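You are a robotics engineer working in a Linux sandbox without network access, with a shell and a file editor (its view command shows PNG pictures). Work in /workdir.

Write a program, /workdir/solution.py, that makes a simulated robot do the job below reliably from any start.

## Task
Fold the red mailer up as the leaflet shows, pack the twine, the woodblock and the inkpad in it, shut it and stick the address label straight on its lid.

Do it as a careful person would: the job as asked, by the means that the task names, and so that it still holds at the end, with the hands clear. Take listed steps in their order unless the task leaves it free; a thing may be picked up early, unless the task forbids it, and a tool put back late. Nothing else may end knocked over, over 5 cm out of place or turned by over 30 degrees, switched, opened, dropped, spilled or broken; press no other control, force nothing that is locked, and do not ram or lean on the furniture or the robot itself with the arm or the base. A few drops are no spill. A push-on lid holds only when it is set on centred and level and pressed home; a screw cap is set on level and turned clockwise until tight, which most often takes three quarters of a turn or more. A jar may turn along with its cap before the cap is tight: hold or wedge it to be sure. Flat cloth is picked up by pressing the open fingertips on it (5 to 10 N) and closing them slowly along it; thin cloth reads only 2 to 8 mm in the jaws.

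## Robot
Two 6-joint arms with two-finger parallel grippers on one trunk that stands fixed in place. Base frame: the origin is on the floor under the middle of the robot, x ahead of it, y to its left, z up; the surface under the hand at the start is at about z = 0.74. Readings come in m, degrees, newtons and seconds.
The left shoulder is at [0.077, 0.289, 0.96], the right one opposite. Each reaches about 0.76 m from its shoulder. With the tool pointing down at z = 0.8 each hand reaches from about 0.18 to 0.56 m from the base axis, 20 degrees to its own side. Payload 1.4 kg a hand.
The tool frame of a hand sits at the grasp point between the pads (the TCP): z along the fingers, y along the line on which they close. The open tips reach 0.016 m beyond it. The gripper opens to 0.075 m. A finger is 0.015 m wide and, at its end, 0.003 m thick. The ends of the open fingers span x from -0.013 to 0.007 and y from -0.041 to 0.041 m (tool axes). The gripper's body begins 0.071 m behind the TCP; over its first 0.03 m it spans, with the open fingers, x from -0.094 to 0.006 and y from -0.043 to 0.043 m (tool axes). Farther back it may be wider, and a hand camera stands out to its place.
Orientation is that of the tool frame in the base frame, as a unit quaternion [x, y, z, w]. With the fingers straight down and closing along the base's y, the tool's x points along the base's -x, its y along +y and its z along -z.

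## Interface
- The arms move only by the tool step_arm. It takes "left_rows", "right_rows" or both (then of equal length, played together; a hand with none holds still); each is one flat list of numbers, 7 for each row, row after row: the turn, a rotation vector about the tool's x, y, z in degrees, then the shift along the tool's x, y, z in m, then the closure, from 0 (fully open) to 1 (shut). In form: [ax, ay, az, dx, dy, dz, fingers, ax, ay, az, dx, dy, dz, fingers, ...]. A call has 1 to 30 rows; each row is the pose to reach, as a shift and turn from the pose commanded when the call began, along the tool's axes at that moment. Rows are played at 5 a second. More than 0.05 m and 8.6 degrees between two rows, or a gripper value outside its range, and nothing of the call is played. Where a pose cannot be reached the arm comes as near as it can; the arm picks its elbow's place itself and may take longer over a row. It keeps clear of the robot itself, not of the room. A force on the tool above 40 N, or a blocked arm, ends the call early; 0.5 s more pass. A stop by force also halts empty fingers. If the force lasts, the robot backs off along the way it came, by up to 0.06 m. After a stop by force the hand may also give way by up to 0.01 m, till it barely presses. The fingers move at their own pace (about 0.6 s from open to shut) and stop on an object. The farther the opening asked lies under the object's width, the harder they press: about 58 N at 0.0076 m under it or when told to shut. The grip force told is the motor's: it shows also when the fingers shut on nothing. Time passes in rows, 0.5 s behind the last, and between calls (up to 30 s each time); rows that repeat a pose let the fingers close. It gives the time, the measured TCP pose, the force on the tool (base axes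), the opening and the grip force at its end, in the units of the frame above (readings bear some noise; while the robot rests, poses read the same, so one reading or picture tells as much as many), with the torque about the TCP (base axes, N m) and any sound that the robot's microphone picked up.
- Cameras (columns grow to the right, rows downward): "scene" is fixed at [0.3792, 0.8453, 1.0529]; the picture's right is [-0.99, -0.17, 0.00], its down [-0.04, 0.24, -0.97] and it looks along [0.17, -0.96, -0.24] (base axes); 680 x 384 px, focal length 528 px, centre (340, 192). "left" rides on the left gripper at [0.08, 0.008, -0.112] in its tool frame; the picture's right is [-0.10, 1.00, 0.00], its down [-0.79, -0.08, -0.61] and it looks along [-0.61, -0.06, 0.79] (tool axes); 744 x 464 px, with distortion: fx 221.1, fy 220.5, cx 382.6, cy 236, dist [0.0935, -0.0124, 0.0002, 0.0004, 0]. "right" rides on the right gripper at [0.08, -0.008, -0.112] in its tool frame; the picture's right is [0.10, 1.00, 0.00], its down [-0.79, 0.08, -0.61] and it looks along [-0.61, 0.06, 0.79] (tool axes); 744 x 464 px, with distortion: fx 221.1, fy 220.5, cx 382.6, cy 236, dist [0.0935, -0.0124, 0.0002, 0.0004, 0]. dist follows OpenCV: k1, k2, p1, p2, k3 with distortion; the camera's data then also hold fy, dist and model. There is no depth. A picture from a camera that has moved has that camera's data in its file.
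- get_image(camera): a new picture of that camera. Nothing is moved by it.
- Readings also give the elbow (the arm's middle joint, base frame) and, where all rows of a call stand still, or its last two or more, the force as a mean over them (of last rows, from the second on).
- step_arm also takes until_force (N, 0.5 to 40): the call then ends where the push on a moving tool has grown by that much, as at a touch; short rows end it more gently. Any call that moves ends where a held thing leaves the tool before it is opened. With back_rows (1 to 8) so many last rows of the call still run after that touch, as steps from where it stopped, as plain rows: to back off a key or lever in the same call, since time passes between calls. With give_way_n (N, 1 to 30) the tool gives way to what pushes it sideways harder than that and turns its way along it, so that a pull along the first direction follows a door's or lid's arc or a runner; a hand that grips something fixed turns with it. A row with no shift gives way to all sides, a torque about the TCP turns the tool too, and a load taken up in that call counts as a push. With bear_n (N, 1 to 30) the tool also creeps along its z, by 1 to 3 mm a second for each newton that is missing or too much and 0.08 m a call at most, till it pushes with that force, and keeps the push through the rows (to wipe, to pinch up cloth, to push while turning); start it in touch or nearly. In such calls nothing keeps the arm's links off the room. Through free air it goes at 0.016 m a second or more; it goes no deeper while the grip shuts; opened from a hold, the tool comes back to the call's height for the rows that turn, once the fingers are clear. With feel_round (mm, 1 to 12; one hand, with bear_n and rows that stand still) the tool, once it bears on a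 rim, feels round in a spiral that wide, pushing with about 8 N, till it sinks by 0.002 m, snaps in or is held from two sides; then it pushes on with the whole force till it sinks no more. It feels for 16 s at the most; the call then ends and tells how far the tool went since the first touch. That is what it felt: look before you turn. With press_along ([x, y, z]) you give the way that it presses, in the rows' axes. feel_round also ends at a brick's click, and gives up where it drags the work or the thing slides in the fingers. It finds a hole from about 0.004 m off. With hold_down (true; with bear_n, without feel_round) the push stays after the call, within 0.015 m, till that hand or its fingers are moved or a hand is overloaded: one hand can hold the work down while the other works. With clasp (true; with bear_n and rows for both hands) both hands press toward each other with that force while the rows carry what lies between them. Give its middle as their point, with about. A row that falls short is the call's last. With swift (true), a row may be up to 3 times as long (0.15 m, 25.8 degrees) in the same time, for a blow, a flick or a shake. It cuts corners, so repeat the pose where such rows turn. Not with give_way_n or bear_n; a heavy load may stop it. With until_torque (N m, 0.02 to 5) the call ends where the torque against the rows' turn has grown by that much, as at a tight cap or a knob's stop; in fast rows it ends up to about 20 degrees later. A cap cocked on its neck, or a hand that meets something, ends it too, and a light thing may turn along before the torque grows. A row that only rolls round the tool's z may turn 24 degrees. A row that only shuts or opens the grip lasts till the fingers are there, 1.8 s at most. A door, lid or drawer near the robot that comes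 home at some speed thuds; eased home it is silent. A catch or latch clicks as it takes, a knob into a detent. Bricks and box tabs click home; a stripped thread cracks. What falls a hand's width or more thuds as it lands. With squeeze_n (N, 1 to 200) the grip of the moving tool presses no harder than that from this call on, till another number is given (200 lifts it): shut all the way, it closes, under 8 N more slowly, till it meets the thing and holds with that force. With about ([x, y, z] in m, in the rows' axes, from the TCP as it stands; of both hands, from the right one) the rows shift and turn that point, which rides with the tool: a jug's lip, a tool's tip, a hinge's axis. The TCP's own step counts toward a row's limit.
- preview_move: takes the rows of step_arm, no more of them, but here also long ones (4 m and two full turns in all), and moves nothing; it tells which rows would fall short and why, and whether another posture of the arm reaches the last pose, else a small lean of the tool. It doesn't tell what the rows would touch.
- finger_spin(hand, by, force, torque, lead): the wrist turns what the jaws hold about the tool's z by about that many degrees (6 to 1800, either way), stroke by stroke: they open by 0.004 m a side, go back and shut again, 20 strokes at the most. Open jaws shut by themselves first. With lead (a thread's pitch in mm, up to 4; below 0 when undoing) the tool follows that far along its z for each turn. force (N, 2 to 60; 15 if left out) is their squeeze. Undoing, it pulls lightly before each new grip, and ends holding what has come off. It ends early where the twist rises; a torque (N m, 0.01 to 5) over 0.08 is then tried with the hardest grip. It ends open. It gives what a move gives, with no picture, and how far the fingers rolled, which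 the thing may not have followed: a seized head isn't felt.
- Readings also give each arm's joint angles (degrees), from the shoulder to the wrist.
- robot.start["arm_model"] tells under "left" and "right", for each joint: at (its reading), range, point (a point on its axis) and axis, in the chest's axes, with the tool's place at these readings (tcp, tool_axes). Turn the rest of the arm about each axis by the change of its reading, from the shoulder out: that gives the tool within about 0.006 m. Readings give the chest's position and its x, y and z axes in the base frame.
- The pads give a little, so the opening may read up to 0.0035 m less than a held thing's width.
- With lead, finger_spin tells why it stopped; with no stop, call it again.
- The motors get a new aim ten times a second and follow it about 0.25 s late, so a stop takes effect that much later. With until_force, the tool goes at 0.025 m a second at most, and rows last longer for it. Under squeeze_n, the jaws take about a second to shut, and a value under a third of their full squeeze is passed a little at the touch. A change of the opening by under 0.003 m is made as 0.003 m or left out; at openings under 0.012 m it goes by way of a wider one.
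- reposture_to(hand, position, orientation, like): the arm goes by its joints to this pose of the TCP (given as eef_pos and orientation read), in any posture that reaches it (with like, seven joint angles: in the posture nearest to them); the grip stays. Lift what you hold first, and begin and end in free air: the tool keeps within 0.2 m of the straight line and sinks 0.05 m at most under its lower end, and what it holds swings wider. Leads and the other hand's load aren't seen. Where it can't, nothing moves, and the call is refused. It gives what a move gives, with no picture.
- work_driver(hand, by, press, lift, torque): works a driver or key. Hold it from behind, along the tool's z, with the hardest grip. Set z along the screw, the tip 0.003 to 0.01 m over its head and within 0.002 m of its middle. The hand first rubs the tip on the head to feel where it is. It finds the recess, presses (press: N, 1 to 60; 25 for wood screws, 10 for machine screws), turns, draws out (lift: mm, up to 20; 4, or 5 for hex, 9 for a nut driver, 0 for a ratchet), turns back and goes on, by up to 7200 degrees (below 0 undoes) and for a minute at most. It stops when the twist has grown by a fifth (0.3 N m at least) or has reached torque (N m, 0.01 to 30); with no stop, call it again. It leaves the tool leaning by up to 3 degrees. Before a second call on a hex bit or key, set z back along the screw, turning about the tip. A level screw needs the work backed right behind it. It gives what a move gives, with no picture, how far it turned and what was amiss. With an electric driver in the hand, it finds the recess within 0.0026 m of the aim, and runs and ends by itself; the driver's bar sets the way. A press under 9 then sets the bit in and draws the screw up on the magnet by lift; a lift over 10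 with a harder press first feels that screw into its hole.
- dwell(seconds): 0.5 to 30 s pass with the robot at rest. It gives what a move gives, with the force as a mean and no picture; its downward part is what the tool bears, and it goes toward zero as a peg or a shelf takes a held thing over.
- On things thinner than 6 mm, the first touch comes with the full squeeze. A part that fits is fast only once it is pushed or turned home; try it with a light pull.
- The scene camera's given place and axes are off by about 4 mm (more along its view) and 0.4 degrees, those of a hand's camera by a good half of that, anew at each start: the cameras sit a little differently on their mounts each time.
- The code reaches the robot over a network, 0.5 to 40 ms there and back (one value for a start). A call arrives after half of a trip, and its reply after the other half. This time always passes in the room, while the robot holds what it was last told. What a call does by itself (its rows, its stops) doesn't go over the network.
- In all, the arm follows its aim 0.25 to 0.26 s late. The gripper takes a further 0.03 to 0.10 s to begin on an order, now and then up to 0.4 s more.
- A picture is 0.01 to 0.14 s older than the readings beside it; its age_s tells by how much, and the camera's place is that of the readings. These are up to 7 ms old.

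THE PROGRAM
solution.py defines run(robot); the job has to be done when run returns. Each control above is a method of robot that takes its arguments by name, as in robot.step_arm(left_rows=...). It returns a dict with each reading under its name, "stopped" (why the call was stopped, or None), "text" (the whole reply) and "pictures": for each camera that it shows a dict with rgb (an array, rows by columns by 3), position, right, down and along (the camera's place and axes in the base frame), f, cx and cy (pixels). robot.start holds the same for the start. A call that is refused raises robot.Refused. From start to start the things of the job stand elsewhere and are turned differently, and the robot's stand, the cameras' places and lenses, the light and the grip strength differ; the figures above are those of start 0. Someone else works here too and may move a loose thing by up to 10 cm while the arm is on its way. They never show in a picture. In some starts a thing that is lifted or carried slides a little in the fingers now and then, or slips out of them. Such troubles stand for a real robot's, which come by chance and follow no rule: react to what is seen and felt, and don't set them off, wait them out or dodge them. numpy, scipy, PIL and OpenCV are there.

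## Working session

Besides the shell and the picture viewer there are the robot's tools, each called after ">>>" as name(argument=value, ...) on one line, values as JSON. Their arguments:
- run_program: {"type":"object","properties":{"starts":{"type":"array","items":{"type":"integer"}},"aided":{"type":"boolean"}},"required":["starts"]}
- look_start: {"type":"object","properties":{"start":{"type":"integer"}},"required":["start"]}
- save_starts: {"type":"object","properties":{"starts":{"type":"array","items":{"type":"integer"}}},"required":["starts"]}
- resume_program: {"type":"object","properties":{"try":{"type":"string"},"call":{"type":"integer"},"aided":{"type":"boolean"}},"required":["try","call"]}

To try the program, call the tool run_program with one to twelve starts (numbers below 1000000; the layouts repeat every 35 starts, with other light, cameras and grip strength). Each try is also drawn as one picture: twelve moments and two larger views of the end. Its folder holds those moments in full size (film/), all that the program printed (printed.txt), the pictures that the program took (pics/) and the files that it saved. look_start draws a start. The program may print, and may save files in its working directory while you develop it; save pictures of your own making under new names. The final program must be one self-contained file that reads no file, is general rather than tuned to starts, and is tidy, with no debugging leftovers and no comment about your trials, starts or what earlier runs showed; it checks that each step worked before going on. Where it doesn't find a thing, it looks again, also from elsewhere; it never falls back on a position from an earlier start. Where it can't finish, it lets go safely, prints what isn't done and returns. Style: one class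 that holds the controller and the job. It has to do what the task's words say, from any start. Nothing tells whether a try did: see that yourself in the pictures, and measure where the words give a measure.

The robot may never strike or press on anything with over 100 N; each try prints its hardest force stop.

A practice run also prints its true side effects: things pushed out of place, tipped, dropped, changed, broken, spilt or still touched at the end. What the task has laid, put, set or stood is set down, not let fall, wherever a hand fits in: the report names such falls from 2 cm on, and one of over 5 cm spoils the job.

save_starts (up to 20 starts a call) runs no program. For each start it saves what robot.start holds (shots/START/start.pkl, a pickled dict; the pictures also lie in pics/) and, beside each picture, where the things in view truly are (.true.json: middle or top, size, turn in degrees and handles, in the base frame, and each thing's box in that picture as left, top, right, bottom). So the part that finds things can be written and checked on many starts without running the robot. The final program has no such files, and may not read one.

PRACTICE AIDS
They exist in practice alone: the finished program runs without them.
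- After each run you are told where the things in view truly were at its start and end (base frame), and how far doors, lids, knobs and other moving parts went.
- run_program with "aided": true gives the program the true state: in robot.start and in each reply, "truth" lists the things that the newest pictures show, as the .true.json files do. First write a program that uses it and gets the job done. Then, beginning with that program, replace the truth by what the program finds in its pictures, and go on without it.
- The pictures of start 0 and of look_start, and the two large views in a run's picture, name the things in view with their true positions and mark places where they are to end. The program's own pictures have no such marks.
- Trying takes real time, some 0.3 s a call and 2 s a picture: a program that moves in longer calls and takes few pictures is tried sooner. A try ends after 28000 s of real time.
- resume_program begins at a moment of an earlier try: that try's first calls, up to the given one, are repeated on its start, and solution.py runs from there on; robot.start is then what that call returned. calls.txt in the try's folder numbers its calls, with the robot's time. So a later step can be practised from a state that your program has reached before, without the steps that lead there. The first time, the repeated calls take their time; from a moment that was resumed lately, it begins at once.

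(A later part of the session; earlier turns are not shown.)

View /workdir/view/a.jpg

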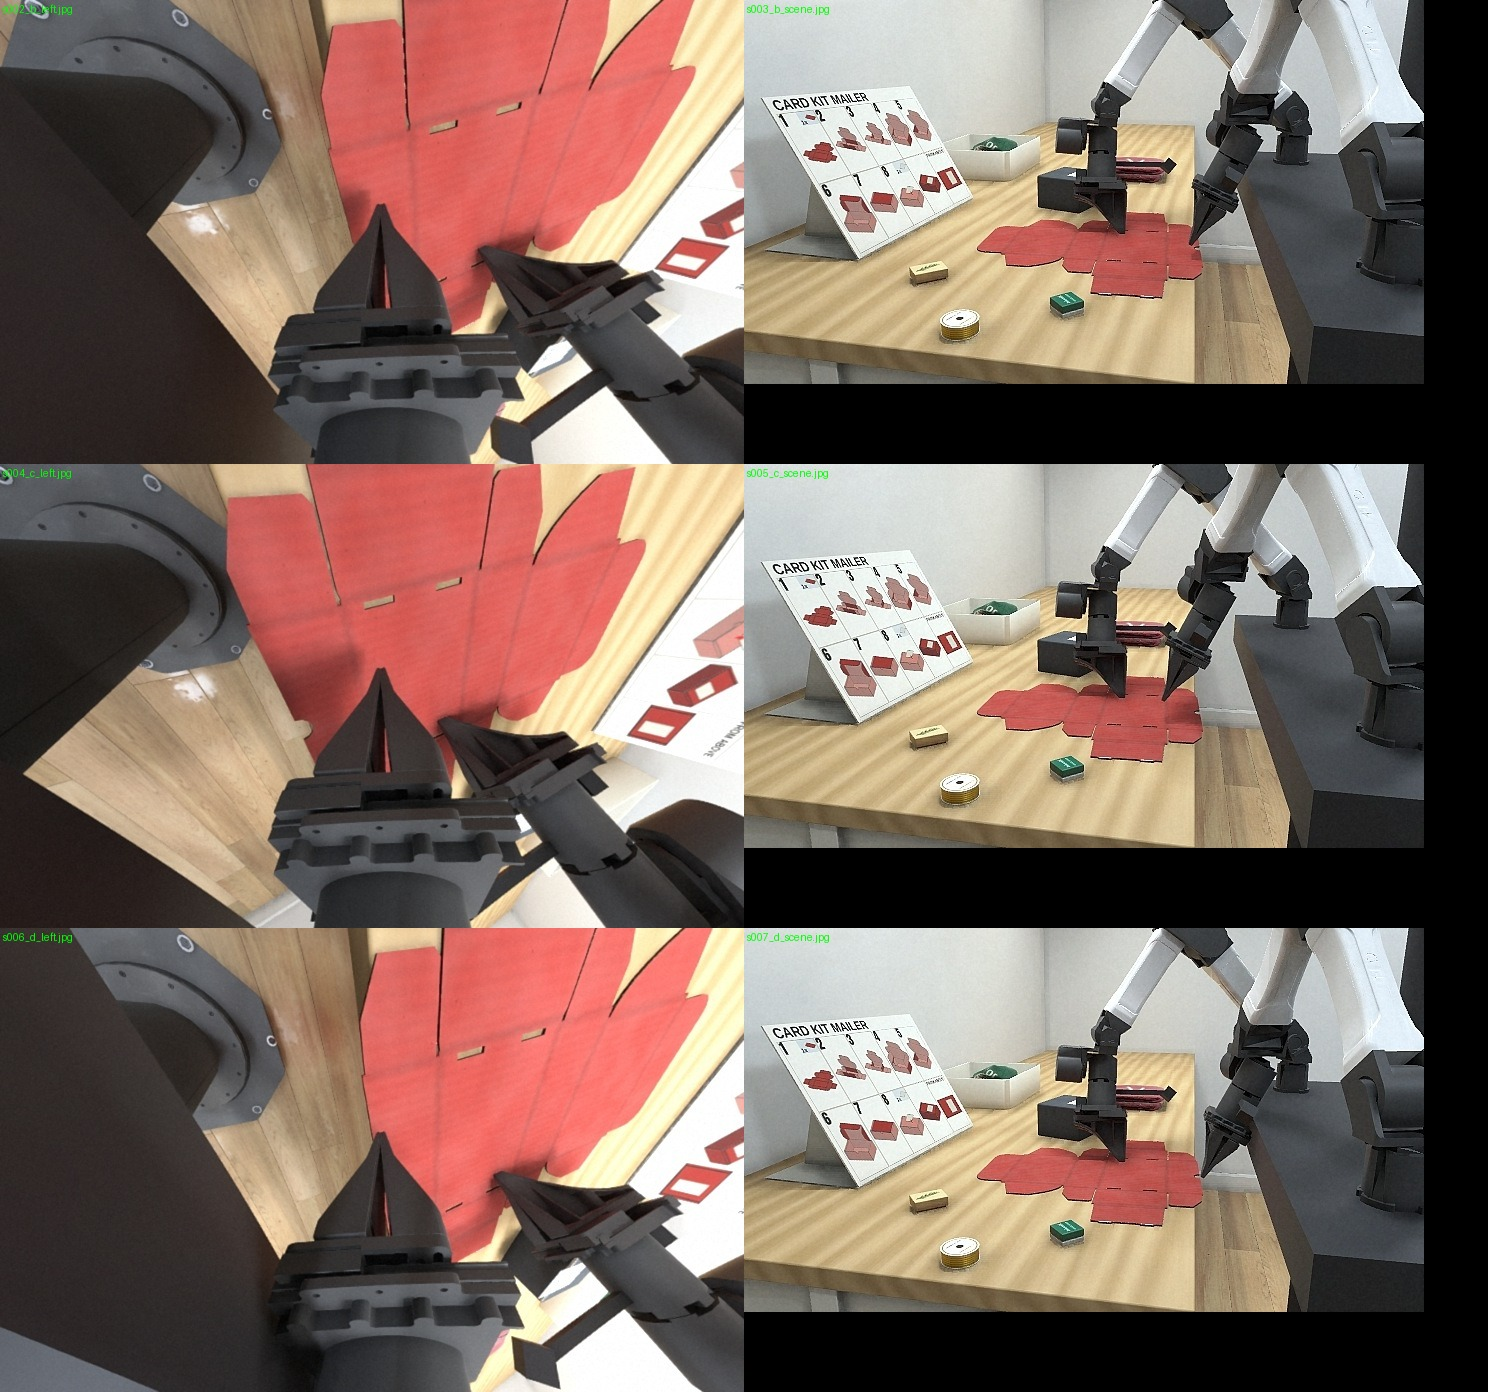

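```bash
cd /workdir && ls && cat build.py && cat src/00_head.py src/01_model.py
```

```text
L
build.py
exp
last.sh
pics
runs
shots
solution.py
src
start0
tools
view
#!/usr/bin/env python3
"""build.py exp/x.py [checkpoint.pkl ...]  -> dev solution.py ;  build.py final -> final solution.py"""
import sys,glob,pickle,base64,os
final=sys.argv[1]=='final'
fs=[f for f in sorted(glob.glob('/workdir/src/*.py')) if not os.path.basename(f).startswith('8' if final else '9')]
s=''.join(open(f).read() for f in fs)
if not final:
    cks=[pickle.load(open(f,'rb')) for f in sys.argv[2:]]
    s+='\nSAVED=%r\n'%base64.b64encode(pickle.dumps(cks))+open(sys.argv[1]).read()
    for f,(t,_) in zip(sys.argv[2:],cks):
        L=[l.split() for l in open(os.path.dirname(f)+'/calls.txt')]
        print('resume',os.path.dirname(f),[l[0] for l in L if len(l)>3 and l[3]=='dwell' and abs(float(l[1])-t)<.16])
compile(s,'s','exec'); open('/workdir/solution.py','w').write(s)
import cv2
import numpy as np
from scipy.optimize import least_squares
from scipy.spatial.transform import Rotation

HANDS = ("left", "right")
SIDE = {"left": 1.0, "right": -1.0}
OTHER = {"left": "right", "right": "left"}
DOWN = np.diag([-1.0, 1.0, -1.0])
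UP = np.array([0.0, 0.0, 1.0])
TABLE = 0.74
OPEN = 0.075
TIP = np.array([0.0, 0.0, 0.016])

# Arm: joint ranges (degrees) and link lengths (m).
Q_LOW = np.array([-148.0, -88.0, 2.0, -88.0, 2.0, -118.0])
Q_HIGH = np.array([173.0, 118.0, 175.0, 88.0, 178.0, 118.0])
SHOULDER, UPPER, FORE, FORE_OFF, WRIST, HAND, HAND_OFF = 0.0202, 0.264, 0.2448, 0.06, 0.0735, 0.1668, 0.044


def rot(axis, degrees):
    """Rotation matrix about "x", "y", "z" or a given unit vector."""
    if isinstance(axis, str):
        axis = np.eye(3)["xyz".index(axis)]
    return cv2.Rodrigues(np.radians(degrees) * np.asarray(axis, float))[0]


def pose(p=(0.0, 0.0, 0.0), R=None):
    T = np.eye(4)
    T[:3, 3] = p
    if R is not None:
        T[:3, :3] = R
    return T


def inv(T):
    return pose(-T[:3, :3].T @ T[:3, 3], T[:3, :3].T)


def apply(T, points):
    return np.asarray(points, float) @ T[:3, :3].T + T[:3, 3]


def turn_of(R):
    """Rotation vector in degrees."""
    return Rotation.from_matrix(R[:3, :3]).as_rotvec(degrees=True)


def turned(vector):
    """Rotation matrix of a rotation vector in degrees."""
    return cv2.Rodrigues(np.radians(np.asarray(vector, float)))[0]


def unit(v):
    v = np.asarray(v, float)
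    return v / np.linalg.norm(v, axis=-1, keepdims=True)


def wrap(degrees, period=360.0):
    return (degrees + period / 2) % period - period / 2


def blend(A, B, t):
    return pose(A[:3, 3] + t * (B[:3, 3] - A[:3, 3]), A[:3, :3] @ turned(t * turn_of(inv(A) @ B)))


def arm_base(hand):
    return np.array([0.06, 0.3 * SIDE[hand], 0.96])


def arm_chain(hand, q):
    """Points on the six joint axes, the axes, and the tool's pose."""
    s = SIDE[hand]
    R = rot("z", -s * q[0])
    points, axes = [arm_base(hand)], [-s * UP]
    for link, angle in (([SHOULDER, 0, 0], q[1]), ([0, 0, UPPER], q[2]), ([-FORE_OFF, 0, FORE], q[3])):
        points.append(points[-1] + R @ link)
        axes.append(R[:, 1])
        R = R @ rot("y", angle)
    points += [points[-1] + WRIST * R[:, 2]] * 2
    axes.append(-s * R[:, 0])
    R = R @ rot("x", -s * (q[4] - 90))
    axes.append(-s * R[:, 2])
    R = R @ rot("z", -s * q[5])
    return np.array(points), np.array(axes), pose(points[-1] + R @ [HAND_OFF, 0, HAND], R)


def arm_angles(hand, T):
    """Joint angles for a tool pose, and how many degrees they stay inside their ranges."""
    s = SIDE[hand]
    wrist = apply(T, [-HAND_OFF, 0, -HAND]) - arm_base(hand)
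    heading = np.degrees(np.arctan2(wrist[1], wrist[0]))
    R = rot("z", -heading) @ T[:3, :3]
    pitch = np.degrees(np.arctan2(R[0, 2], R[2, 2])) % 360
    swing = np.degrees(np.arcsin(np.clip(-R[1, 2], -1, 1)))
    roll = np.degrees(np.arctan2(R[1, 0], R[1, 1]))
    out = np.hypot(*wrist[:2]) - SHOULDER - WRIST * np.sin(np.radians(pitch))
    up = wrist[2] - WRIST * np.cos(np.radians(pitch))
    fore = np.hypot(FORE, FORE_OFF)
    cosine = (out ** 2 + up ** 2 - UPPER ** 2 - fore ** 2) / (2 * UPPER * fore)
    bend = np.arccos(np.clip(cosine, -1, 1))
    lift = np.degrees(np.arctan2(out, up) - np.arctan2(fore * np.sin(bend), UPPER + fore * np.cos(bend)))
    elbow = np.degrees(bend + np.arctan2(FORE_OFF, FORE))
    q = np.array([-s * heading, lift, elbow, pitch - lift - elbow, 90 - s * swing, -s * roll])
    margin = min((q - Q_LOW).min(), (Q_HIGH - q).min(), np.degrees(bend) - 12 - 100 * max(cosine - 1, 0))
    return q, margin


def hand_axes(heading, lean=0.0, tilt=0.0):
    """Tool orientation. The gripper's bulge faces the heading; lean swings the fingertips toward the heading,
    tilt swings them to its left."""
    return rot("z", heading) @ rot("x", tilt) @ rot("y", -lean) @ DOWN


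def hand_balls(gap):
    """Balls (x, y, z, radius in tool axes) that cover fingers, gripper body and camera."""
    balls = [(x, side * (gap * 500 + r / 2), z, r) for side in (-1, 1) for x, z, r in
             ((0, 8, 7), (-5, -8, 11), (-5, -28, 13), (-24, -28, 13), (-6, -54, 17), (-30, -54, 17), (-55, -56, 16),
              (-80, -64, 16))]
    balls += [(x, y, -80, 17) for x in (-8, -32, -56, -80) for y in (-29, 0, 29)]
    balls += [(-44, 0, z, 32) for z in (-105, -135, -165, -195)] + [(-85, 0, -100, 20)]
    balls += [(x, 0, -122, 10) for x in (0, 20, 40, 60)] + [(86, 0, -121, 22)]
    return np.array(balls) / 1000


def arm_balls(hand, tip, gap):
    """Balls that cover a hand with its fingertips at a pose, its wrist and its forearm."""
    tool = tip @ pose(-TIP)
    points, axes, _ = arm_chain(hand, arm_angles(hand, tool)[0])
    balls = hand_balls(gap)
    out = SIDE[hand] * axes[4]
    wrist = [(*(points[4] + 0.06 * out), 0.038), (*((points[3] + points[4]) / 2 + 0.04 * out), 0.035)]
    wrist += [(*(points[3] + t * (points[2] - points[3])), 0.042) for t in (0, 0.2, 0.4, 0.6)]
    return np.r_[np.c_[apply(tool, balls[:, :3]), balls[:, 3]], wrist]


def block_gap(balls, frame, half):
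    """Smallest distance between balls and a block with the given half sizes."""
    beyond = np.abs(apply(inv(frame), balls[:, :3])) - half
    return (np.linalg.norm(beyond.clip(0), axis=1) + beyond.max(1).clip(None, 0) - balls[:, 3]).min()


def ball_gap(a, b):
    return (np.linalg.norm(a[:, None, :3] - b[:, :3], axis=2) - a[:, None, 3] - b[:, 3]).min()


TRUNK = (pose([0.055, 0, 0.848]), np.array([0.115, 0.5, 0.033]))


CARD = 0.003


def mailer_panels():
    """The flat blank in mm (x to the right, y toward the lid): parent, a point on the crease, its axis, outline."""
    def both(half):
        return half + [(-x, y) for x, y in half[::-1]]

    ear = [(85, 59), (135, 60), (137.1, 63), (137.1, 96.5), (112.5, 110.4), (85, 112.2)]
    panels = {
        "base": (None, (0, 0), (1, 0), both([(88, -56.5), (88, 56.5)])),
        "front": ("base", (0, -56.5), (-1, 0), both([(85, -114), (85, -56.5)])),
        "back": ("base", (0, 56.5), (1, 0), both([(85, 56.5), (85, 114)])),
        "lid": ("back", (0, 114), (1, 0), both([(77, 114), (77, 224)])),
        "tuck": ("lid", (0, 224), (1, 0), both([(72, 224), (72, 255), (69.5, 265), (62, 272.3), (52, 275)])),
    }
    sided = {
        "front ear": ("front", 84.8, [(x, -y) for x, y in ear[::-1]]),
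        "back ear": ("back", 84.8, ear),
        "outer": ("base", 88.2, [(88, -57.8), (146.2, -57.8), (146.2, 57.8), (88, 57.8)]),
        "top": ("{} outer", 146.2, [(146.2, -53.5), (153, -53.5), (153, 53.5), (146.2, 53.5)]),
        "inner": ("{} top", 153, [(153, -53.5), (209, -50.5), (209, 50.5), (153, 53.5)]),
        "wing": ("lid", 77, [(77, 116.5), (90, 121), (100, 128.2), (110, 139.2), (118, 150.5), (125.9, 164.5),
                             (125.9, 200.5), (77, 217.5)]),
    }
    for side, s in (("left", -1), ("right", 1)):
        for name, (parent, x, outline) in sided.items():
            panels[f"{side} {name}"] = (parent.format(side), (s * x, 0), (0, -s),
                                        [(s * u, v) for u, v in outline[::s]])
    return {name: (parent, np.array([*at, 0]) / 1000, np.array([*axis, 0.0]), np.array(outline) / 1000)
            for name, (parent, at, axis, outline) in panels.items()}


PANELS = mailer_panels()
CREASES = list(PANELS)[1:]


def lineage(name):
    """A panel and the panels that carry it, without the base."""
    return [] if name == "base" else [name] + lineage(PANELS[name][0])


def panel_frames(box, angles):
    """For each panel, the pose that takes flat blank coordinates to the room."""
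    frames = {"base": box}
    for name in CREASES:
        parent, at, axis, _ = PANELS[name]
        R = rot(axis, angles.get(name, 0.0))
        frames[name] = frames[parent] @ pose(at - R @ at, R)
    return frames


def outline_normals(outline):
    step = np.roll(outline, -1, 0) - outline
    return unit(np.c_[step[:, 1], -step[:, 0]])


def beyond_outline(outline, points):
    """How far plane points lie outside a convex outline (below 0: inside)."""
    normals = outline_normals(outline)
    return (points[..., :2] @ normals.T - (outline * normals).sum(1)).max(-1)


def edge_samples(spacing=0.005):
    """Points along the panels' edges: panel, place, outward normal, whether the edge is a cut one."""
    samples = []
    for name, (_, _, _, outline) in PANELS.items():
        for a, b, n in zip(outline, np.roll(outline, -1, 0), outline_normals(outline)):
            count = int(np.linalg.norm(b - a) / spacing)
            for t in (np.arange(count) + 0.5) / max(count, 1):
                p = a + t * (b - a)
                notch = name == "front" and abs(p[0]) < 0.013 and n[1] < -0.9
                tab = abs(p[0]) > 0.2085 and 0.016 < abs(p[1]) < 0.044
                joined = any(beyond_outline(PANELS[o][3], p + 0.0008 * n) < 0 for o in PANELS if o != name)
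                if not (notch or tab):
                    samples.append((name, [*p, 0], [*n, 0], not joined))
    return [np.array(column) for column in zip(*samples)]


EDGE_PANEL, EDGE_POINT, EDGE_NORMAL, EDGE_CUT = edge_samples()


def first_hit(frames, eye, points):
    """Along the rays from the eye through points: the nearest panel's index and its distance (1 at the point)."""
    nearest, index = np.full(points.shape[:-1], np.inf), np.full(points.shape[:-1], -1)
    for i, (name, T) in enumerate(frames.items()):
        start, way = apply(inv(T), eye), (points - eye) @ T[:3, :3]
        for face in (-CARD / 2, CARD / 2):
            t = (face - start[2]) / np.where(np.abs(way[..., 2]) < 1e-9, 1e-9, way[..., 2])
            hit = (t > 0) & (t < nearest) & (beyond_outline(PANELS[name][3], start + t[..., None] * way) < 1e-4)
            nearest[hit], index[hit] = t[hit], i
    return index, nearest


def project(view, points):
    """Pixels of room points; NaN for points that the camera cannot see."""
    local = apply(inv(view["pose"]), points)
    flat = local[..., :2] / np.where(local[..., 2:] > 0.01, local[..., 2:], np.nan)
    r2 = (flat ** 2).sum(-1, keepdims=True)
    k1, k2, p1, p2, k3 = view["dist"]
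    gain = np.where(r2 < 4.5, 1 + r2 * (k1 + r2 * (k2 + r2 * k3)), np.nan)
    skew = np.array([p2, p1])
    return (flat * (gain + 2 * (flat @ skew)[..., None]) + r2 * skew) * view["focal"] + view["centre"]


def rays(view, pixels):
    K = np.array([[view["focal"][0], 0, view["centre"][0]], [0, view["focal"][1], view["centre"][1]], [0, 0, 1]])
    pixels = np.asarray(pixels, float)
    flat = cv2.undistortPointsIter(pixels.reshape(-1, 1, 2), K, view["dist"], None, None, (3, 30, 1e-6))[:, 0]
    return (np.c_[flat, np.ones(len(flat))] @ view["pose"][:3, :3].T).reshape(*pixels.shape[:-1], 3)


def on_level(view, pixels, z):
    """Where the rays through pixels meet the level plane at height z."""
    eye, way = view["pose"][:3, 3], rays(view, pixels)
    return eye + way * (z - eye[2]) / np.minimum(way[..., 2:], -1e-3)


def sample(image, pixels):
    """Image values at pixels given as a 2-D grid; 0 outside the picture."""
    pixels = np.nan_to_num(pixels, nan=-9).clip(-9, 9999).astype(np.float32)
    return cv2.remap(image, pixels[..., 0], pixels[..., 1], cv2.INTER_LINEAR)


def make_view(picture):
    rgb = cv2.GaussianBlur(picture["rgb"].astype(np.float32), (0, 0), 0.6)
    R = Rotation.from_matrix(np.c_[picture["right"], picture["down"], picture["along"]]).as_matrix()
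    return {"rgb": rgb, "pose": pose(picture["position"], R), "centre": np.array([picture["cx"], picture["cy"]]) - 0.5,
            "focal": np.array([picture["f"], picture.get("fy", picture["f"])]),
            "dist": np.asarray(picture.get("dist", np.zeros(5)), float)}


def redness(rgb):
    """About 0.45 on the card and under 0.2 on wood, paper and the robot."""
    return (rgb[..., 0] - rgb[..., 1]) / (rgb[..., 0] + rgb[..., 1] + 12)


def is_card(rgb):
    return (redness(rgb) > 0.27) & (rgb[..., 2] > 0.66 * rgb[..., 1] - 4)
```

```bash
cd /workdir && cat src/02_state.py src/10_core.py src/80_dev.py exp/e2.py exp/cal_part.py
```

```text
# The estimate: errors of each arm, of the scene camera, the mailer's pose and its creases (degrees and mm).
# An arm has joint offsets, camera turn and shift, base turn and shift, shoulder length and joint sag.
ARM_SPREAD = np.array([1, 1, 1, 3, 3, 3] + [0.25] * 3 + [2.5] * 3 + [0.4, 0.6, 0.01] + [9, 4, 4] + [2] + [0.05, 0.1, 0.2])
ARM_USUAL = np.array([0] * 12 + [0, -0.8, 0] + [0] * 4 + [0.05, 0.05, 0.42])
PART = {"left": slice(0, 22), "right": slice(22, 44), "scene": slice(44, 50), "box": slice(50, 56)}
CREASE_AT = {name: 56 + i for i, name in enumerate(CREASES)}
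LINK_MASS = np.array([1.3, 0.9, 0.45, 0.4, 0.7])


def camera_mount(hand):
    s = SIDE[hand]
    axes = np.array([[-0.0975 * s, 0.9952, 0], [-0.787, -0.0771 * s, -0.6121], [-0.6092, -0.0597 * s, 0.7908]])
    return pose([0.0795, 0.0078 * s, -0.112], Rotation.from_matrix(axes.T).as_matrix())


def true_tool(hand, errors, q):
    """Where the tool really is when the motors read the angles q."""
    points, axes, T = arm_chain(hand, q)
    centres = np.r_[(points[1:5] + points[2:6]) / 2, [apply(T, [-HAND_OFF, 0, -0.09])]]
    q = q + errors[:6]
    for j in (1, 2, 3):
        lever = LINK_MASS[j - 1:] @ (centres[j - 1:] - points[j])
        q[j] += errors[18 + j] * 9.81 * (lever[0] * axes[j, 1] - lever[1] * axes[j, 0])
    shift = (errors[15:18] + errors[18] * unit(points[1] - points[0])) / 1000
    return pose(points[0] + shift, turned(errors[12:15])) @ pose(-points[0]) @ arm_chain(hand, q)[2]


class Trouble(Exception):
    """A step of the job could not be done."""


class Job:
    def __init__(self, robot):
        self.robot = robot
        self.now = robot.start
        self.cmd = {hand: self.read(hand) for hand in HANDS}
        self.gap = dict.fromkeys(HANDS, OPEN)
        self.x = np.r_[ARM_USUAL, ARM_USUAL, np.zeros(12 + len(CREASES))]
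        self.cov = np.diag(np.r_[ARM_SPREAD, ARM_SPREAD, [0.4] * 3, [4, 4, 8], [0.1] * (6 + len(CREASES))] ** 2)

    # ------------------------------------------------------------------ moving

    def read(self, hand):
        return pose(self.now[f"{hand}_eef_pos"], Rotation.from_quat(self.now[f"{hand}_orientation"]).as_matrix())

    def real(self, hand, reading):
        """The fingertips' real pose for a tool pose as the motors have it."""
        return true_tool(hand, self.x[PART[hand]], arm_angles(hand, reading)[0]) @ pose(TIP)

    def as_read(self, hand, tip):
        """The tool pose that the motors must have for the fingertips to be at a real pose."""
        reading = tip @ pose(-TIP)
        for _ in range(3):
            q = arm_angles(hand, reading)[0]
            reading = tip @ pose(-TIP) @ inv(true_tool(hand, self.x[PART[hand]], q)) @ arm_chain(hand, q)[2]
        return reading

    def tip(self, hand):
        return self.real(hand, self.read(hand))

    def aim(self, hand):
        return self.real(hand, self.cmd[hand])

    def margin(self, hand, tip):
        return arm_angles(hand, self.as_read(hand, tip))[1]

    def rows_to(self, hand, stations, speed):
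        """Rows (motor pose, gap) through stations: fingertip poses, or (pose, gap) pairs."""
        rows, last, gap = [], self.cmd[hand], self.gap[hand]
        for station in stations:
            tip, new_gap = station if isinstance(station, tuple) else (station, gap)
            goal = last if tip is None else self.as_read(hand, tip)
            step = inv(last) @ goal
            count = int(max(np.linalg.norm(step[:3, 3]) * 5 / speed, np.linalg.norm(turn_of(step)) / 8.3)) + 1
            rows += [(blend(last, goal, t), gap + t * (new_gap - gap)) for t in np.arange(1, count + 1) / count]
            last, gap = goal, new_gap
        if min(arm_angles(hand, T)[1] for T, _ in rows) < min(0.5, arm_angles(hand, self.cmd[hand])[1] - 0.2):
            raise Trouble(f"the {hand} arm cannot reach that far")
        return rows

    def play(self, paths, speed=0.24, **options):
        """Move hands through their stations together. Returns whether all of it was played."""
        rows = {hand: self.rows_to(hand, stations, speed) for hand, stations in paths.items()}
        length = max(map(len, rows.values()))
        for first in range(0, length, 30):
            flat, begin, piece = {}, dict(self.cmd), {}
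            for hand, own in rows.items():
                piece[hand] = [own[min(i, len(own) - 1)] for i in range(first, min(first + 30, length))]
                steps = [(inv(begin[hand]) @ T, gap) for T, gap in piece[hand]]
                flat[f"{hand}_rows"] = [float(v) for D, gap in steps
                                        for v in (*turn_of(D), *D[:3, 3], np.clip(1 - gap / OPEN, 0, 1))]
            self.now = self.robot.step_arm(**flat, **options)
            for hand in rows:
                self.cmd[hand], self.gap[hand] = piece[hand][-1]
            if self.now["stopped"] or "out of reach" in self.now["text"]:
                for hand in rows:
                    self.cmd[hand] = self.stopped_at(hand, [begin[hand]] + [T for T, _ in piece[hand]])
                return False
        return True

    def stopped_at(self, hand, poses):
        """The commanded pose after a call that ended early: on the rows' line, as far as the tool got."""
        here = self.read(hand)
        line = [blend(a, b, t) for a, b in zip(poses, poses[1:]) for t in np.linspace(0, 1, 41)]
        misses = [np.linalg.norm(T[:3, 3] - here[:3, 3]) + 0.02 * np.linalg.norm(T[:3, :3] - here[:3, :3]) for T in line]
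        return line[int(np.argmin(misses))] if min(misses) < 0.008 else here

    def move(self, hand, *stations, **options):
        return self.play({hand: stations}, **options)

    def fingers(self, hand, gap, **options):
        self.move(hand, (None, gap), None, **options)

    # ------------------------------------------------------------------ seeing

    def view(self, camera, picture=None):
        view = make_view(picture or self.robot.get_image(camera=camera)["pictures"][camera])
        view.update(camera=camera, given=view["pose"])
        if camera in HANDS:
            view["q"] = arm_angles(camera, self.read(camera))[0]
            view["gap"] = self.now[f"{camera}_finger_gap"]
        view["pose"] = self.camera_pose(view, self.x)
        return view

    @staticmethod
    def camera_pose(view, x):
        e = x[PART[view["camera"]]]
        if view["camera"] == "scene":
            return view["given"] @ pose(e[3:] / 1000, turned(e[:3]))
        mount = camera_mount(view["camera"]) @ pose(e[9:12] / 1000, turned(e[6:9]))
        return true_tool(view["camera"], e, view["q"]) @ mount

    def box(self, x=None):
        """The mailer's frame: the middle of its base, halfway through the card."""
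        e = (self.x if x is None else x)[PART["box"]]
        return pose(e[3:] / 1000, turned([e[0], e[1], 0]) @ rot("z", e[2]))

    def angles(self, x=None):
        return dict(zip(CREASES, (self.x if x is None else x)[56:]))

    def forget(self, index, spread, value=None):
        self.cov[index, :] = self.cov[:, index] = 0
        self.cov[index, index] = spread ** 2
        if value is not None:
            self.x[index] = value

    def expect(self, crease, angle, spread):
        self.forget(CREASE_AT[crease], spread, angle)

    def box_moved(self, mm, degrees, place=None):
        """Widen the doubt about where the mailer lies, around a new place (x, y, yaw) if one is given."""
        if place is not None:
            self.x[PART["box"]] = 0, 0, place[2], 1000 * place[0], 1000 * place[1], 1000 * (TABLE + CARD / 2)
        for index, spread in zip(range(50, 56), (0.05, 0.05, degrees, mm, mm, 0.1)):
            self.forget(index, spread)

    def find_edges(self, view, frames, reach):
        """Match the model's outline with the picture. Gives samples, their room points, found pixels, normals."""
        eye = view["pose"][:3, 3]
        T = np.array([frames[name] for name in EDGE_PANEL])
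        middle = np.einsum("nij,nj->ni", T[:, :3, :3], EDGE_POINT) + T[:, :3, 3]
        out, face = np.einsum("nij,nj->ni", T[:, :3, :3], EDGE_NORMAL), T[:, :3, 2]
        along = np.cross(face, out)
        aside = unit(np.cross(along, middle - eye))
        aside *= np.sign((aside * out).sum(1))[:, None]
        points = middle + face * CARD / 2 * np.sign((aside * face).sum(1))[:, None]
        pixel = np.linalg.norm(points - eye, axis=1)[:, None] / view["focal"][0]
        free = (first_hit(frames, eye, points + aside * pixel * np.array([0.7, 3.5])[:, None, None])[0] < 0).all(0)
        at = project(view, points)
        tangent = unit(project(view, points + 0.001 * along) - at)
        normal = np.c_[tangent[:, 1], -tangent[:, 0]]
        normal *= np.sign(((project(view, points + 0.001 * aside) - at) * normal).sum(1))[:, None]
        steps = np.arange(-reach - 3, reach + 3.01, 0.5)
        strip = sample(view["rgb"], at[:, None] + steps[:, None] * normal[:, None])
        other = (redness(strip) < 0.22) & (strip[..., 1] > 75)
        level = strip[..., 1] - 0.5 * strip[..., 0]
        rise = (level[:, 7:-5] - level[:, 5:-7]) * (is_card(strip)[:, :-12] & other[:, 12:])
        best, each = rise.argmax(1), np.arange(len(at))
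        good = free & (rise[each, best] > 3) & (best > 0) & (best < rise.shape[1] - 1)
        slopes = np.diff(level)[each[:, None], best[:, None] + np.arange(3, 9)].clip(0) + 1e-6
        shift = steps[best + 6] + 0.5 * (slopes @ np.arange(-2.5, 3)) / slopes.sum(1)
        return np.flatnonzero(good), points[good], (at + shift[:, None] * normal)[good], normal[good]

    def edge_equations(self, view, x, reach):
        """Misses of the model's outline in a picture (pixels), and how they change with the estimate."""
        view["pose"] = camera = self.camera_pose(view, x)
        frames = panel_frames(self.box(x), self.angles(x))
        found, points, pixels, normals = self.find_edges(view, frames, reach)
        at = project(view, points)
        slope = np.stack([((project(view, points + 1e-4 * d) - at) * normals).sum(1) / 1e-4 for d in np.eye(3)], 1)
        J = np.zeros((len(found), len(x)))
        part = PART[view["camera"]]
        for k in range(part.start, part.stop):
            nudged = self.camera_pose(view, x + 0.01 * (np.arange(len(x)) == k))
            J[:, k] = ((apply(camera @ inv(nudged), points) - points) * slope).sum(1) / 0.01
        J[:, 50:53] = np.radians(np.cross(points - frames["base"][:3, 3], slope))
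        J[:, 53:56] = slope / 1000
        for name in CREASES:
            _, hinge, axis, _ = PANELS[name]
            carried = np.isin(EDGE_PANEL[found], [n for n in CREASES if name in lineage(n)])
            swing = np.cross(frames[name][:3, :3] @ axis, points - apply(frames[name], hinge))
            J[:, CREASE_AT[name]] = carried * np.radians((swing * slope).sum(1))
        trust = np.where(EDGE_CUT[found], 1.0, 0.5)
        return np.nan_to_num(((pixels - at) * normals).sum(1) * trust), np.nan_to_num(J * trust[:, None])

    def fit(self, views, reach=12):
        """Update the estimate with pictures of the mailer. Returns how many edge points agree with it."""
        prior, x = np.linalg.inv(self.cov), self.x.copy()
        for span in [r for r in (32, 32, 20, 12, 12, 7, 4, 3, 3) if r <= reach]:
            misses, J = map(np.concatenate, zip(*(self.edge_equations(view, x, span) for view in views)))
            scale = max(0.6, span / 5)
            weights = 1 / (scale ** 2 + misses ** 2) / 4
            information = prior + J.T @ (weights[:, None] * J)
            x += np.linalg.solve(information, J.T @ (weights * misses) + prior @ (self.x - x))
        self.x, self.cov = x, np.linalg.inv(information)
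        for view in views:
            view["pose"] = self.camera_pose(view, x)
        return int((np.abs(misses) < 1).sum())

    def look(self, *cameras, reach=12):
        views = [self.view(camera) for camera in cameras]
        self.fit(views, reach)
        return views

    def at(self, point, heading, lean=0.0, tilt=0.0):
        """A fingertip pose from mailer coordinates in mm."""
        return self.box() @ pose(np.asarray(point, float) / 1000, hand_axes(heading, lean, tilt))

import pickle, base64, time, traceback
np.set_printoptions(precision=1, suppress=True, linewidth=220)
TRUE_NAME={'front':'front wall','back':'back wall','lid':'lid','tuck':'tuck flap'}
for _s in ('left','right'):
    TRUE_NAME.update({f'{_s} {a}':f'{_s} {b}' for a,b in {'front ear':'front ear','back ear':'back ear','outer':'outer wall','top':'wall top','inner':'inner wall','wing':'lid wing'}.items()})
SHORT={n:(n if ' ' not in n else n[0].upper()+n.split(' ',1)[1].replace('front ear','fe').replace('back ear','be')) for n in TRUE_NAME}
def draw_model(view, frames, sc=1):
    im=np.ascontiguousarray(view['rgb'].clip(0,255).astype(np.uint8)[:,:,::-1])
    if sc!=1: im=cv2.resize(im,None,fx=sc,fy=sc,interpolation=cv2.INTER_CUBIC)
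    P=np.array([apply(frames[n],p) for n,p in zip(EDGE_PANEL,EDGE_POINT)])
    vis=first_hit(frames,view['pose'][:3,3],P)[1]>0.97
    for u in project(view,P[vis]):
        if np.isfinite(u).all() and abs(u).max()<3000: cv2.circle(im,tuple((((u+.5)*sc-.5)*16).astype(int)),12,(255,255,0),-1,cv2.LINE_AA,4)
    return im
class Dev(Job):
    n=0; verbose=False; calls0=0
    def truth(self,o=None):
        T={t['name']:t for t in (o or self.now).get('truth',[])}
        return T
    def snap(self,tag,*cams):
        ang={};m=None;views=[]
        for c in cams or ('scene',):
            o=self.robot.get_image(camera=c);T=self.truth(o);v=self.view(c,o['pictures'][c]);views.append(v)
            ang.update({n:T['red mailer '+t]['now'] for n,t in TRUE_NAME.items() if 'red mailer '+t in T}); m=T.get('red mailer',m)
            self.n+=1; cv2.imwrite(f's{self.n:03d}_{tag}_{c}.jpg',o['pictures'][c]['rgb'][:,:,::-1],[1,93])
        self.say(tag,ang,m); return views
    def true_angles(self):
        T=self.truth(); return {n:T['red mailer '+t]['now'] for n,t in TRUE_NAME.items() if 'red mailer '+t in T}
    def say(self,tag,ang=None,m=None,hands=()):
        if ang is None: ang=self.true_angles(); m=self.truth().get('red mailer')
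        s=' '.join('%s %.0f'%(SHORT[n],a) for n,a in ang.items() if abs(a)>.6)
        hs=''.join(' | %s %s F%s g%.1f dq%s'%(h[0],1000*(inv(self.box())@self.tip(h))[:3,3],np.array(self.now[h+'_contact_force'])@self.box()[:3,:3],1000*self.now[h+'_finger_gap'],arm_angles(h,self.read(h))[0]-arm_angles(h,self.cmd[h])[0]) for h in hands)
        b=m and (*m['centre'],m['yaw'],m['tilt']); nb=b!=getattr(self,'lastb',None); self.lastb=b
        print('[%.0f]'%self.now['time_s'],tag,':',s,'| box %s'%(b,) if nb else '',hs)
    def play(self,paths,*a,**k):
        rows={h:self.rows_to(h,st,k.get('speed',.24)) for h,st in paths.items()}; g1=g2=1
        for i in range(max(map(len,rows.values()))):
            B=[arm_balls(h,self.real(h,T),g) for h in HANDS for T,g in [rows[h][min(i,len(rows[h])-1)] if h in rows else (self.cmd[h],self.gap[h])]]
            g1=min(g1,ball_gap(*B)); g2=min(g2,*(block_gap(b,*TRUNK) for b in B))
        if min(g1,g2)<.005: print('   CLOSE[%.0f] hands %.0f trunk %.0f'%(self.now['time_s'],1000*g1,1000*g2),[f'{f.name}:{f.lineno}' for f in traceback.extract_stack()[-4:-1] if f.name not in('move','play')][-1:])
        r=super().play(paths,*a,**k)
        extra=[l for l in self.now['text'].split('\n') if not l.startswith(('left_','right_','chest','time_s')) and 'joints allow' not in l and 'stops so far' not in l]
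        if extra: print('   !![%.0f]'%self.now['time_s'],' / '.join(extra)[:260])
        return r
    def sync(self,*cams):
        m=self.truth()['red mailer']; self.box_moved(1,.5,(*m['centre'][:2],m['yaw']))
        for n,a in self.true_angles().items(): self.expect(n,a,.5)
        if cams: self.look(*cams,reach=4)
    def save(self,tag):
        d={k:v for k,v in self.__dict__.items() if k not in('robot','now')}
        self.now=self.robot.dwell(seconds=0.5)
        pickle.dump((self.now['time_s'],d),open(f'ck_{tag}.pkl','wb')); print('CHECKPOINT',tag,self.now['time_s'])
    def load(self):
        t=self.now['time_s']; hit=[d for tt,d in pickle.loads(base64.b64decode(SAVED)) if abs(tt-t)<.35]
        self.__dict__.update(hit[0])
def run(robot):
    j=Dev(robot); t0=time.time()
    if robot.start['time_s']>0.5: j.load()
    try: experiment(j)
    except Exception: print(traceback.format_exc()[-900:])
    print('real %.0f'%(time.time()-t0))
    sys.stdout=_out; open('log.txt','w').write(_log.getvalue()); print(_log.getvalue()[-TAIL:])
import sys,io
_out=sys.stdout;_log=sys.stdout=io.StringIO(); TAIL=300
TAIL=30
def experiment(j):
    at=j.at
    j.x[:44]=np.r_[ARM_USUAL,ARM_USUAL];j.x[44:50]=0; j.cov=Job(j.robot).cov; j.sync()
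    calib(j)
    j.move('right',at([0,30,30],120,10),at([0,30,-3],120,10),None); j.say('press',hands=['right'])
    G=pose([.40,0,.7415],rot('z',-90))
    j.move('right',G@inv(j.box())@at([0,30,-3],120,10),None,speed=.02); j.say('slid',hands=['right'])
    j.now=j.robot.dwell(seconds=3); j.say('wait',hands=['right'])
    j.move('right',G@inv(j.box())@at([0,30,-8],120,10),None,speed=.02); j.say('harder',hands=['right'])
    j.move('right',G@inv(j.box())@at([0,30,-8],130,10),None,speed=.02); j.say('more',hands=['right'])
    j.move('right',at([0,30,30],120,10),at([100,20,100],150,10),None); j.sync('right')
    j.save('placed')
    j.play({'right':[(at([55,30,40],90,0,25),0)],'left':[(at([-45,-125,40],0,0,20),0)]})
    j.snap('a','right')
    j.move('right',at([55,30,-6],90,0,25),None,None); j.say('hold',hands=['right'])
    for z in (0,-2):
        j.move('left',at([-45,-122,z],0,0,20),None); j.say('z%d'%z,hands=['left'])
    for y,z in ((-116,-1),(-110,-1),(-102,0),(-101,5),(-100,12),(-98,20),(-95,20)):
        j.move('left',at([-45,y,z],0,0,20),None); j.say('y%d z%d'%(y,z),hands=['left'])
    j.snap('b','left','scene')
    for y,z in ((-95,20),(-75,25),(-61,30),(-45,30),(-25,25),(-15,15)):
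        j.move('left',at([-45,y,z],0,0,20),None,speed=.06); j.say('push y%d'%y,hands=['left'])
        if y==-45: j.snap('c','left','scene')
        j.move('left',at([-45,-120,z],0,0,20),at([-45,-125,3],0,0,20),speed=.08); j.say('  back')
    j.now=j.robot.dwell(seconds=10); j.snap('d','left','scene')
    j.save('front')
def park(h): return pose([0.27,0.36*SIDE[h],0.93],hand_axes(-40*SIDE[h]))
def calib(j):
    m=j.truth()['red mailer']; j.box_moved(10,3,(*m['centre'][:2],m['yaw']))
    print(j.fit([j.view(c,p) for c,p in j.robot.start['pictures'].items()],32))
    c=np.array([.385,0,.7415])
    for h in HANDS:
        s=SIDE[h]
        j.move(OTHER[h],park(OTHER[h]))
        for dx,dy,z,head,lean,tilt in [(0,.07,.12,-60,15,0),(.08,.2,.09,-100,5,-15),(-.02,.16,.09,-80,40,10),(.1,.05,.05,-40,35,0),(.05,0,.05,0,15,-20),(-.05,0,.04,-45,-10,0),(0,.02,.04,-110,20,25),(-.03,.12,.09,-10,0,15)]:
            T=pose(c+[dx,s*dy,z],hand_axes(s*head,lean,s*tilt))
            j.move(h,T,None); a=j.tip(h); n=j.fit([j.view(h)],20)
def park(h): return pose([0.27,0.36*SIDE[h],0.93],hand_axes(-40*SIDE[h]))
def calib(j):
    m=j.truth()['red mailer']; j.box_moved(10,3,(*m['centre'][:2],m['yaw']))
    print(j.fit([j.view(c,p) for c,p in j.robot.start['pictures'].items()],32))
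    c=np.array([.385,0,.7415])
    for h in HANDS:
        s=SIDE[h]
        j.move(OTHER[h],park(OTHER[h]))
        for dx,dy,z,head,lean,tilt in [(0,.07,.12,-60,15,0),(.08,.2,.09,-100,5,-15),(-.02,.16,.09,-80,40,10),(.1,.05,.05,-40,35,0),(.05,0,.05,0,15,-20),(-.05,0,.04,-45,-10,0),(0,.02,.04,-110,20,25),(-.03,.12,.09,-10,0,15)]:
            T=pose(c+[dx,s*dy,z],hand_axes(s*head,lean,s*tilt))
            j.move(h,T,None); a=j.tip(h); n=j.fit([j.view(h)],20)
```

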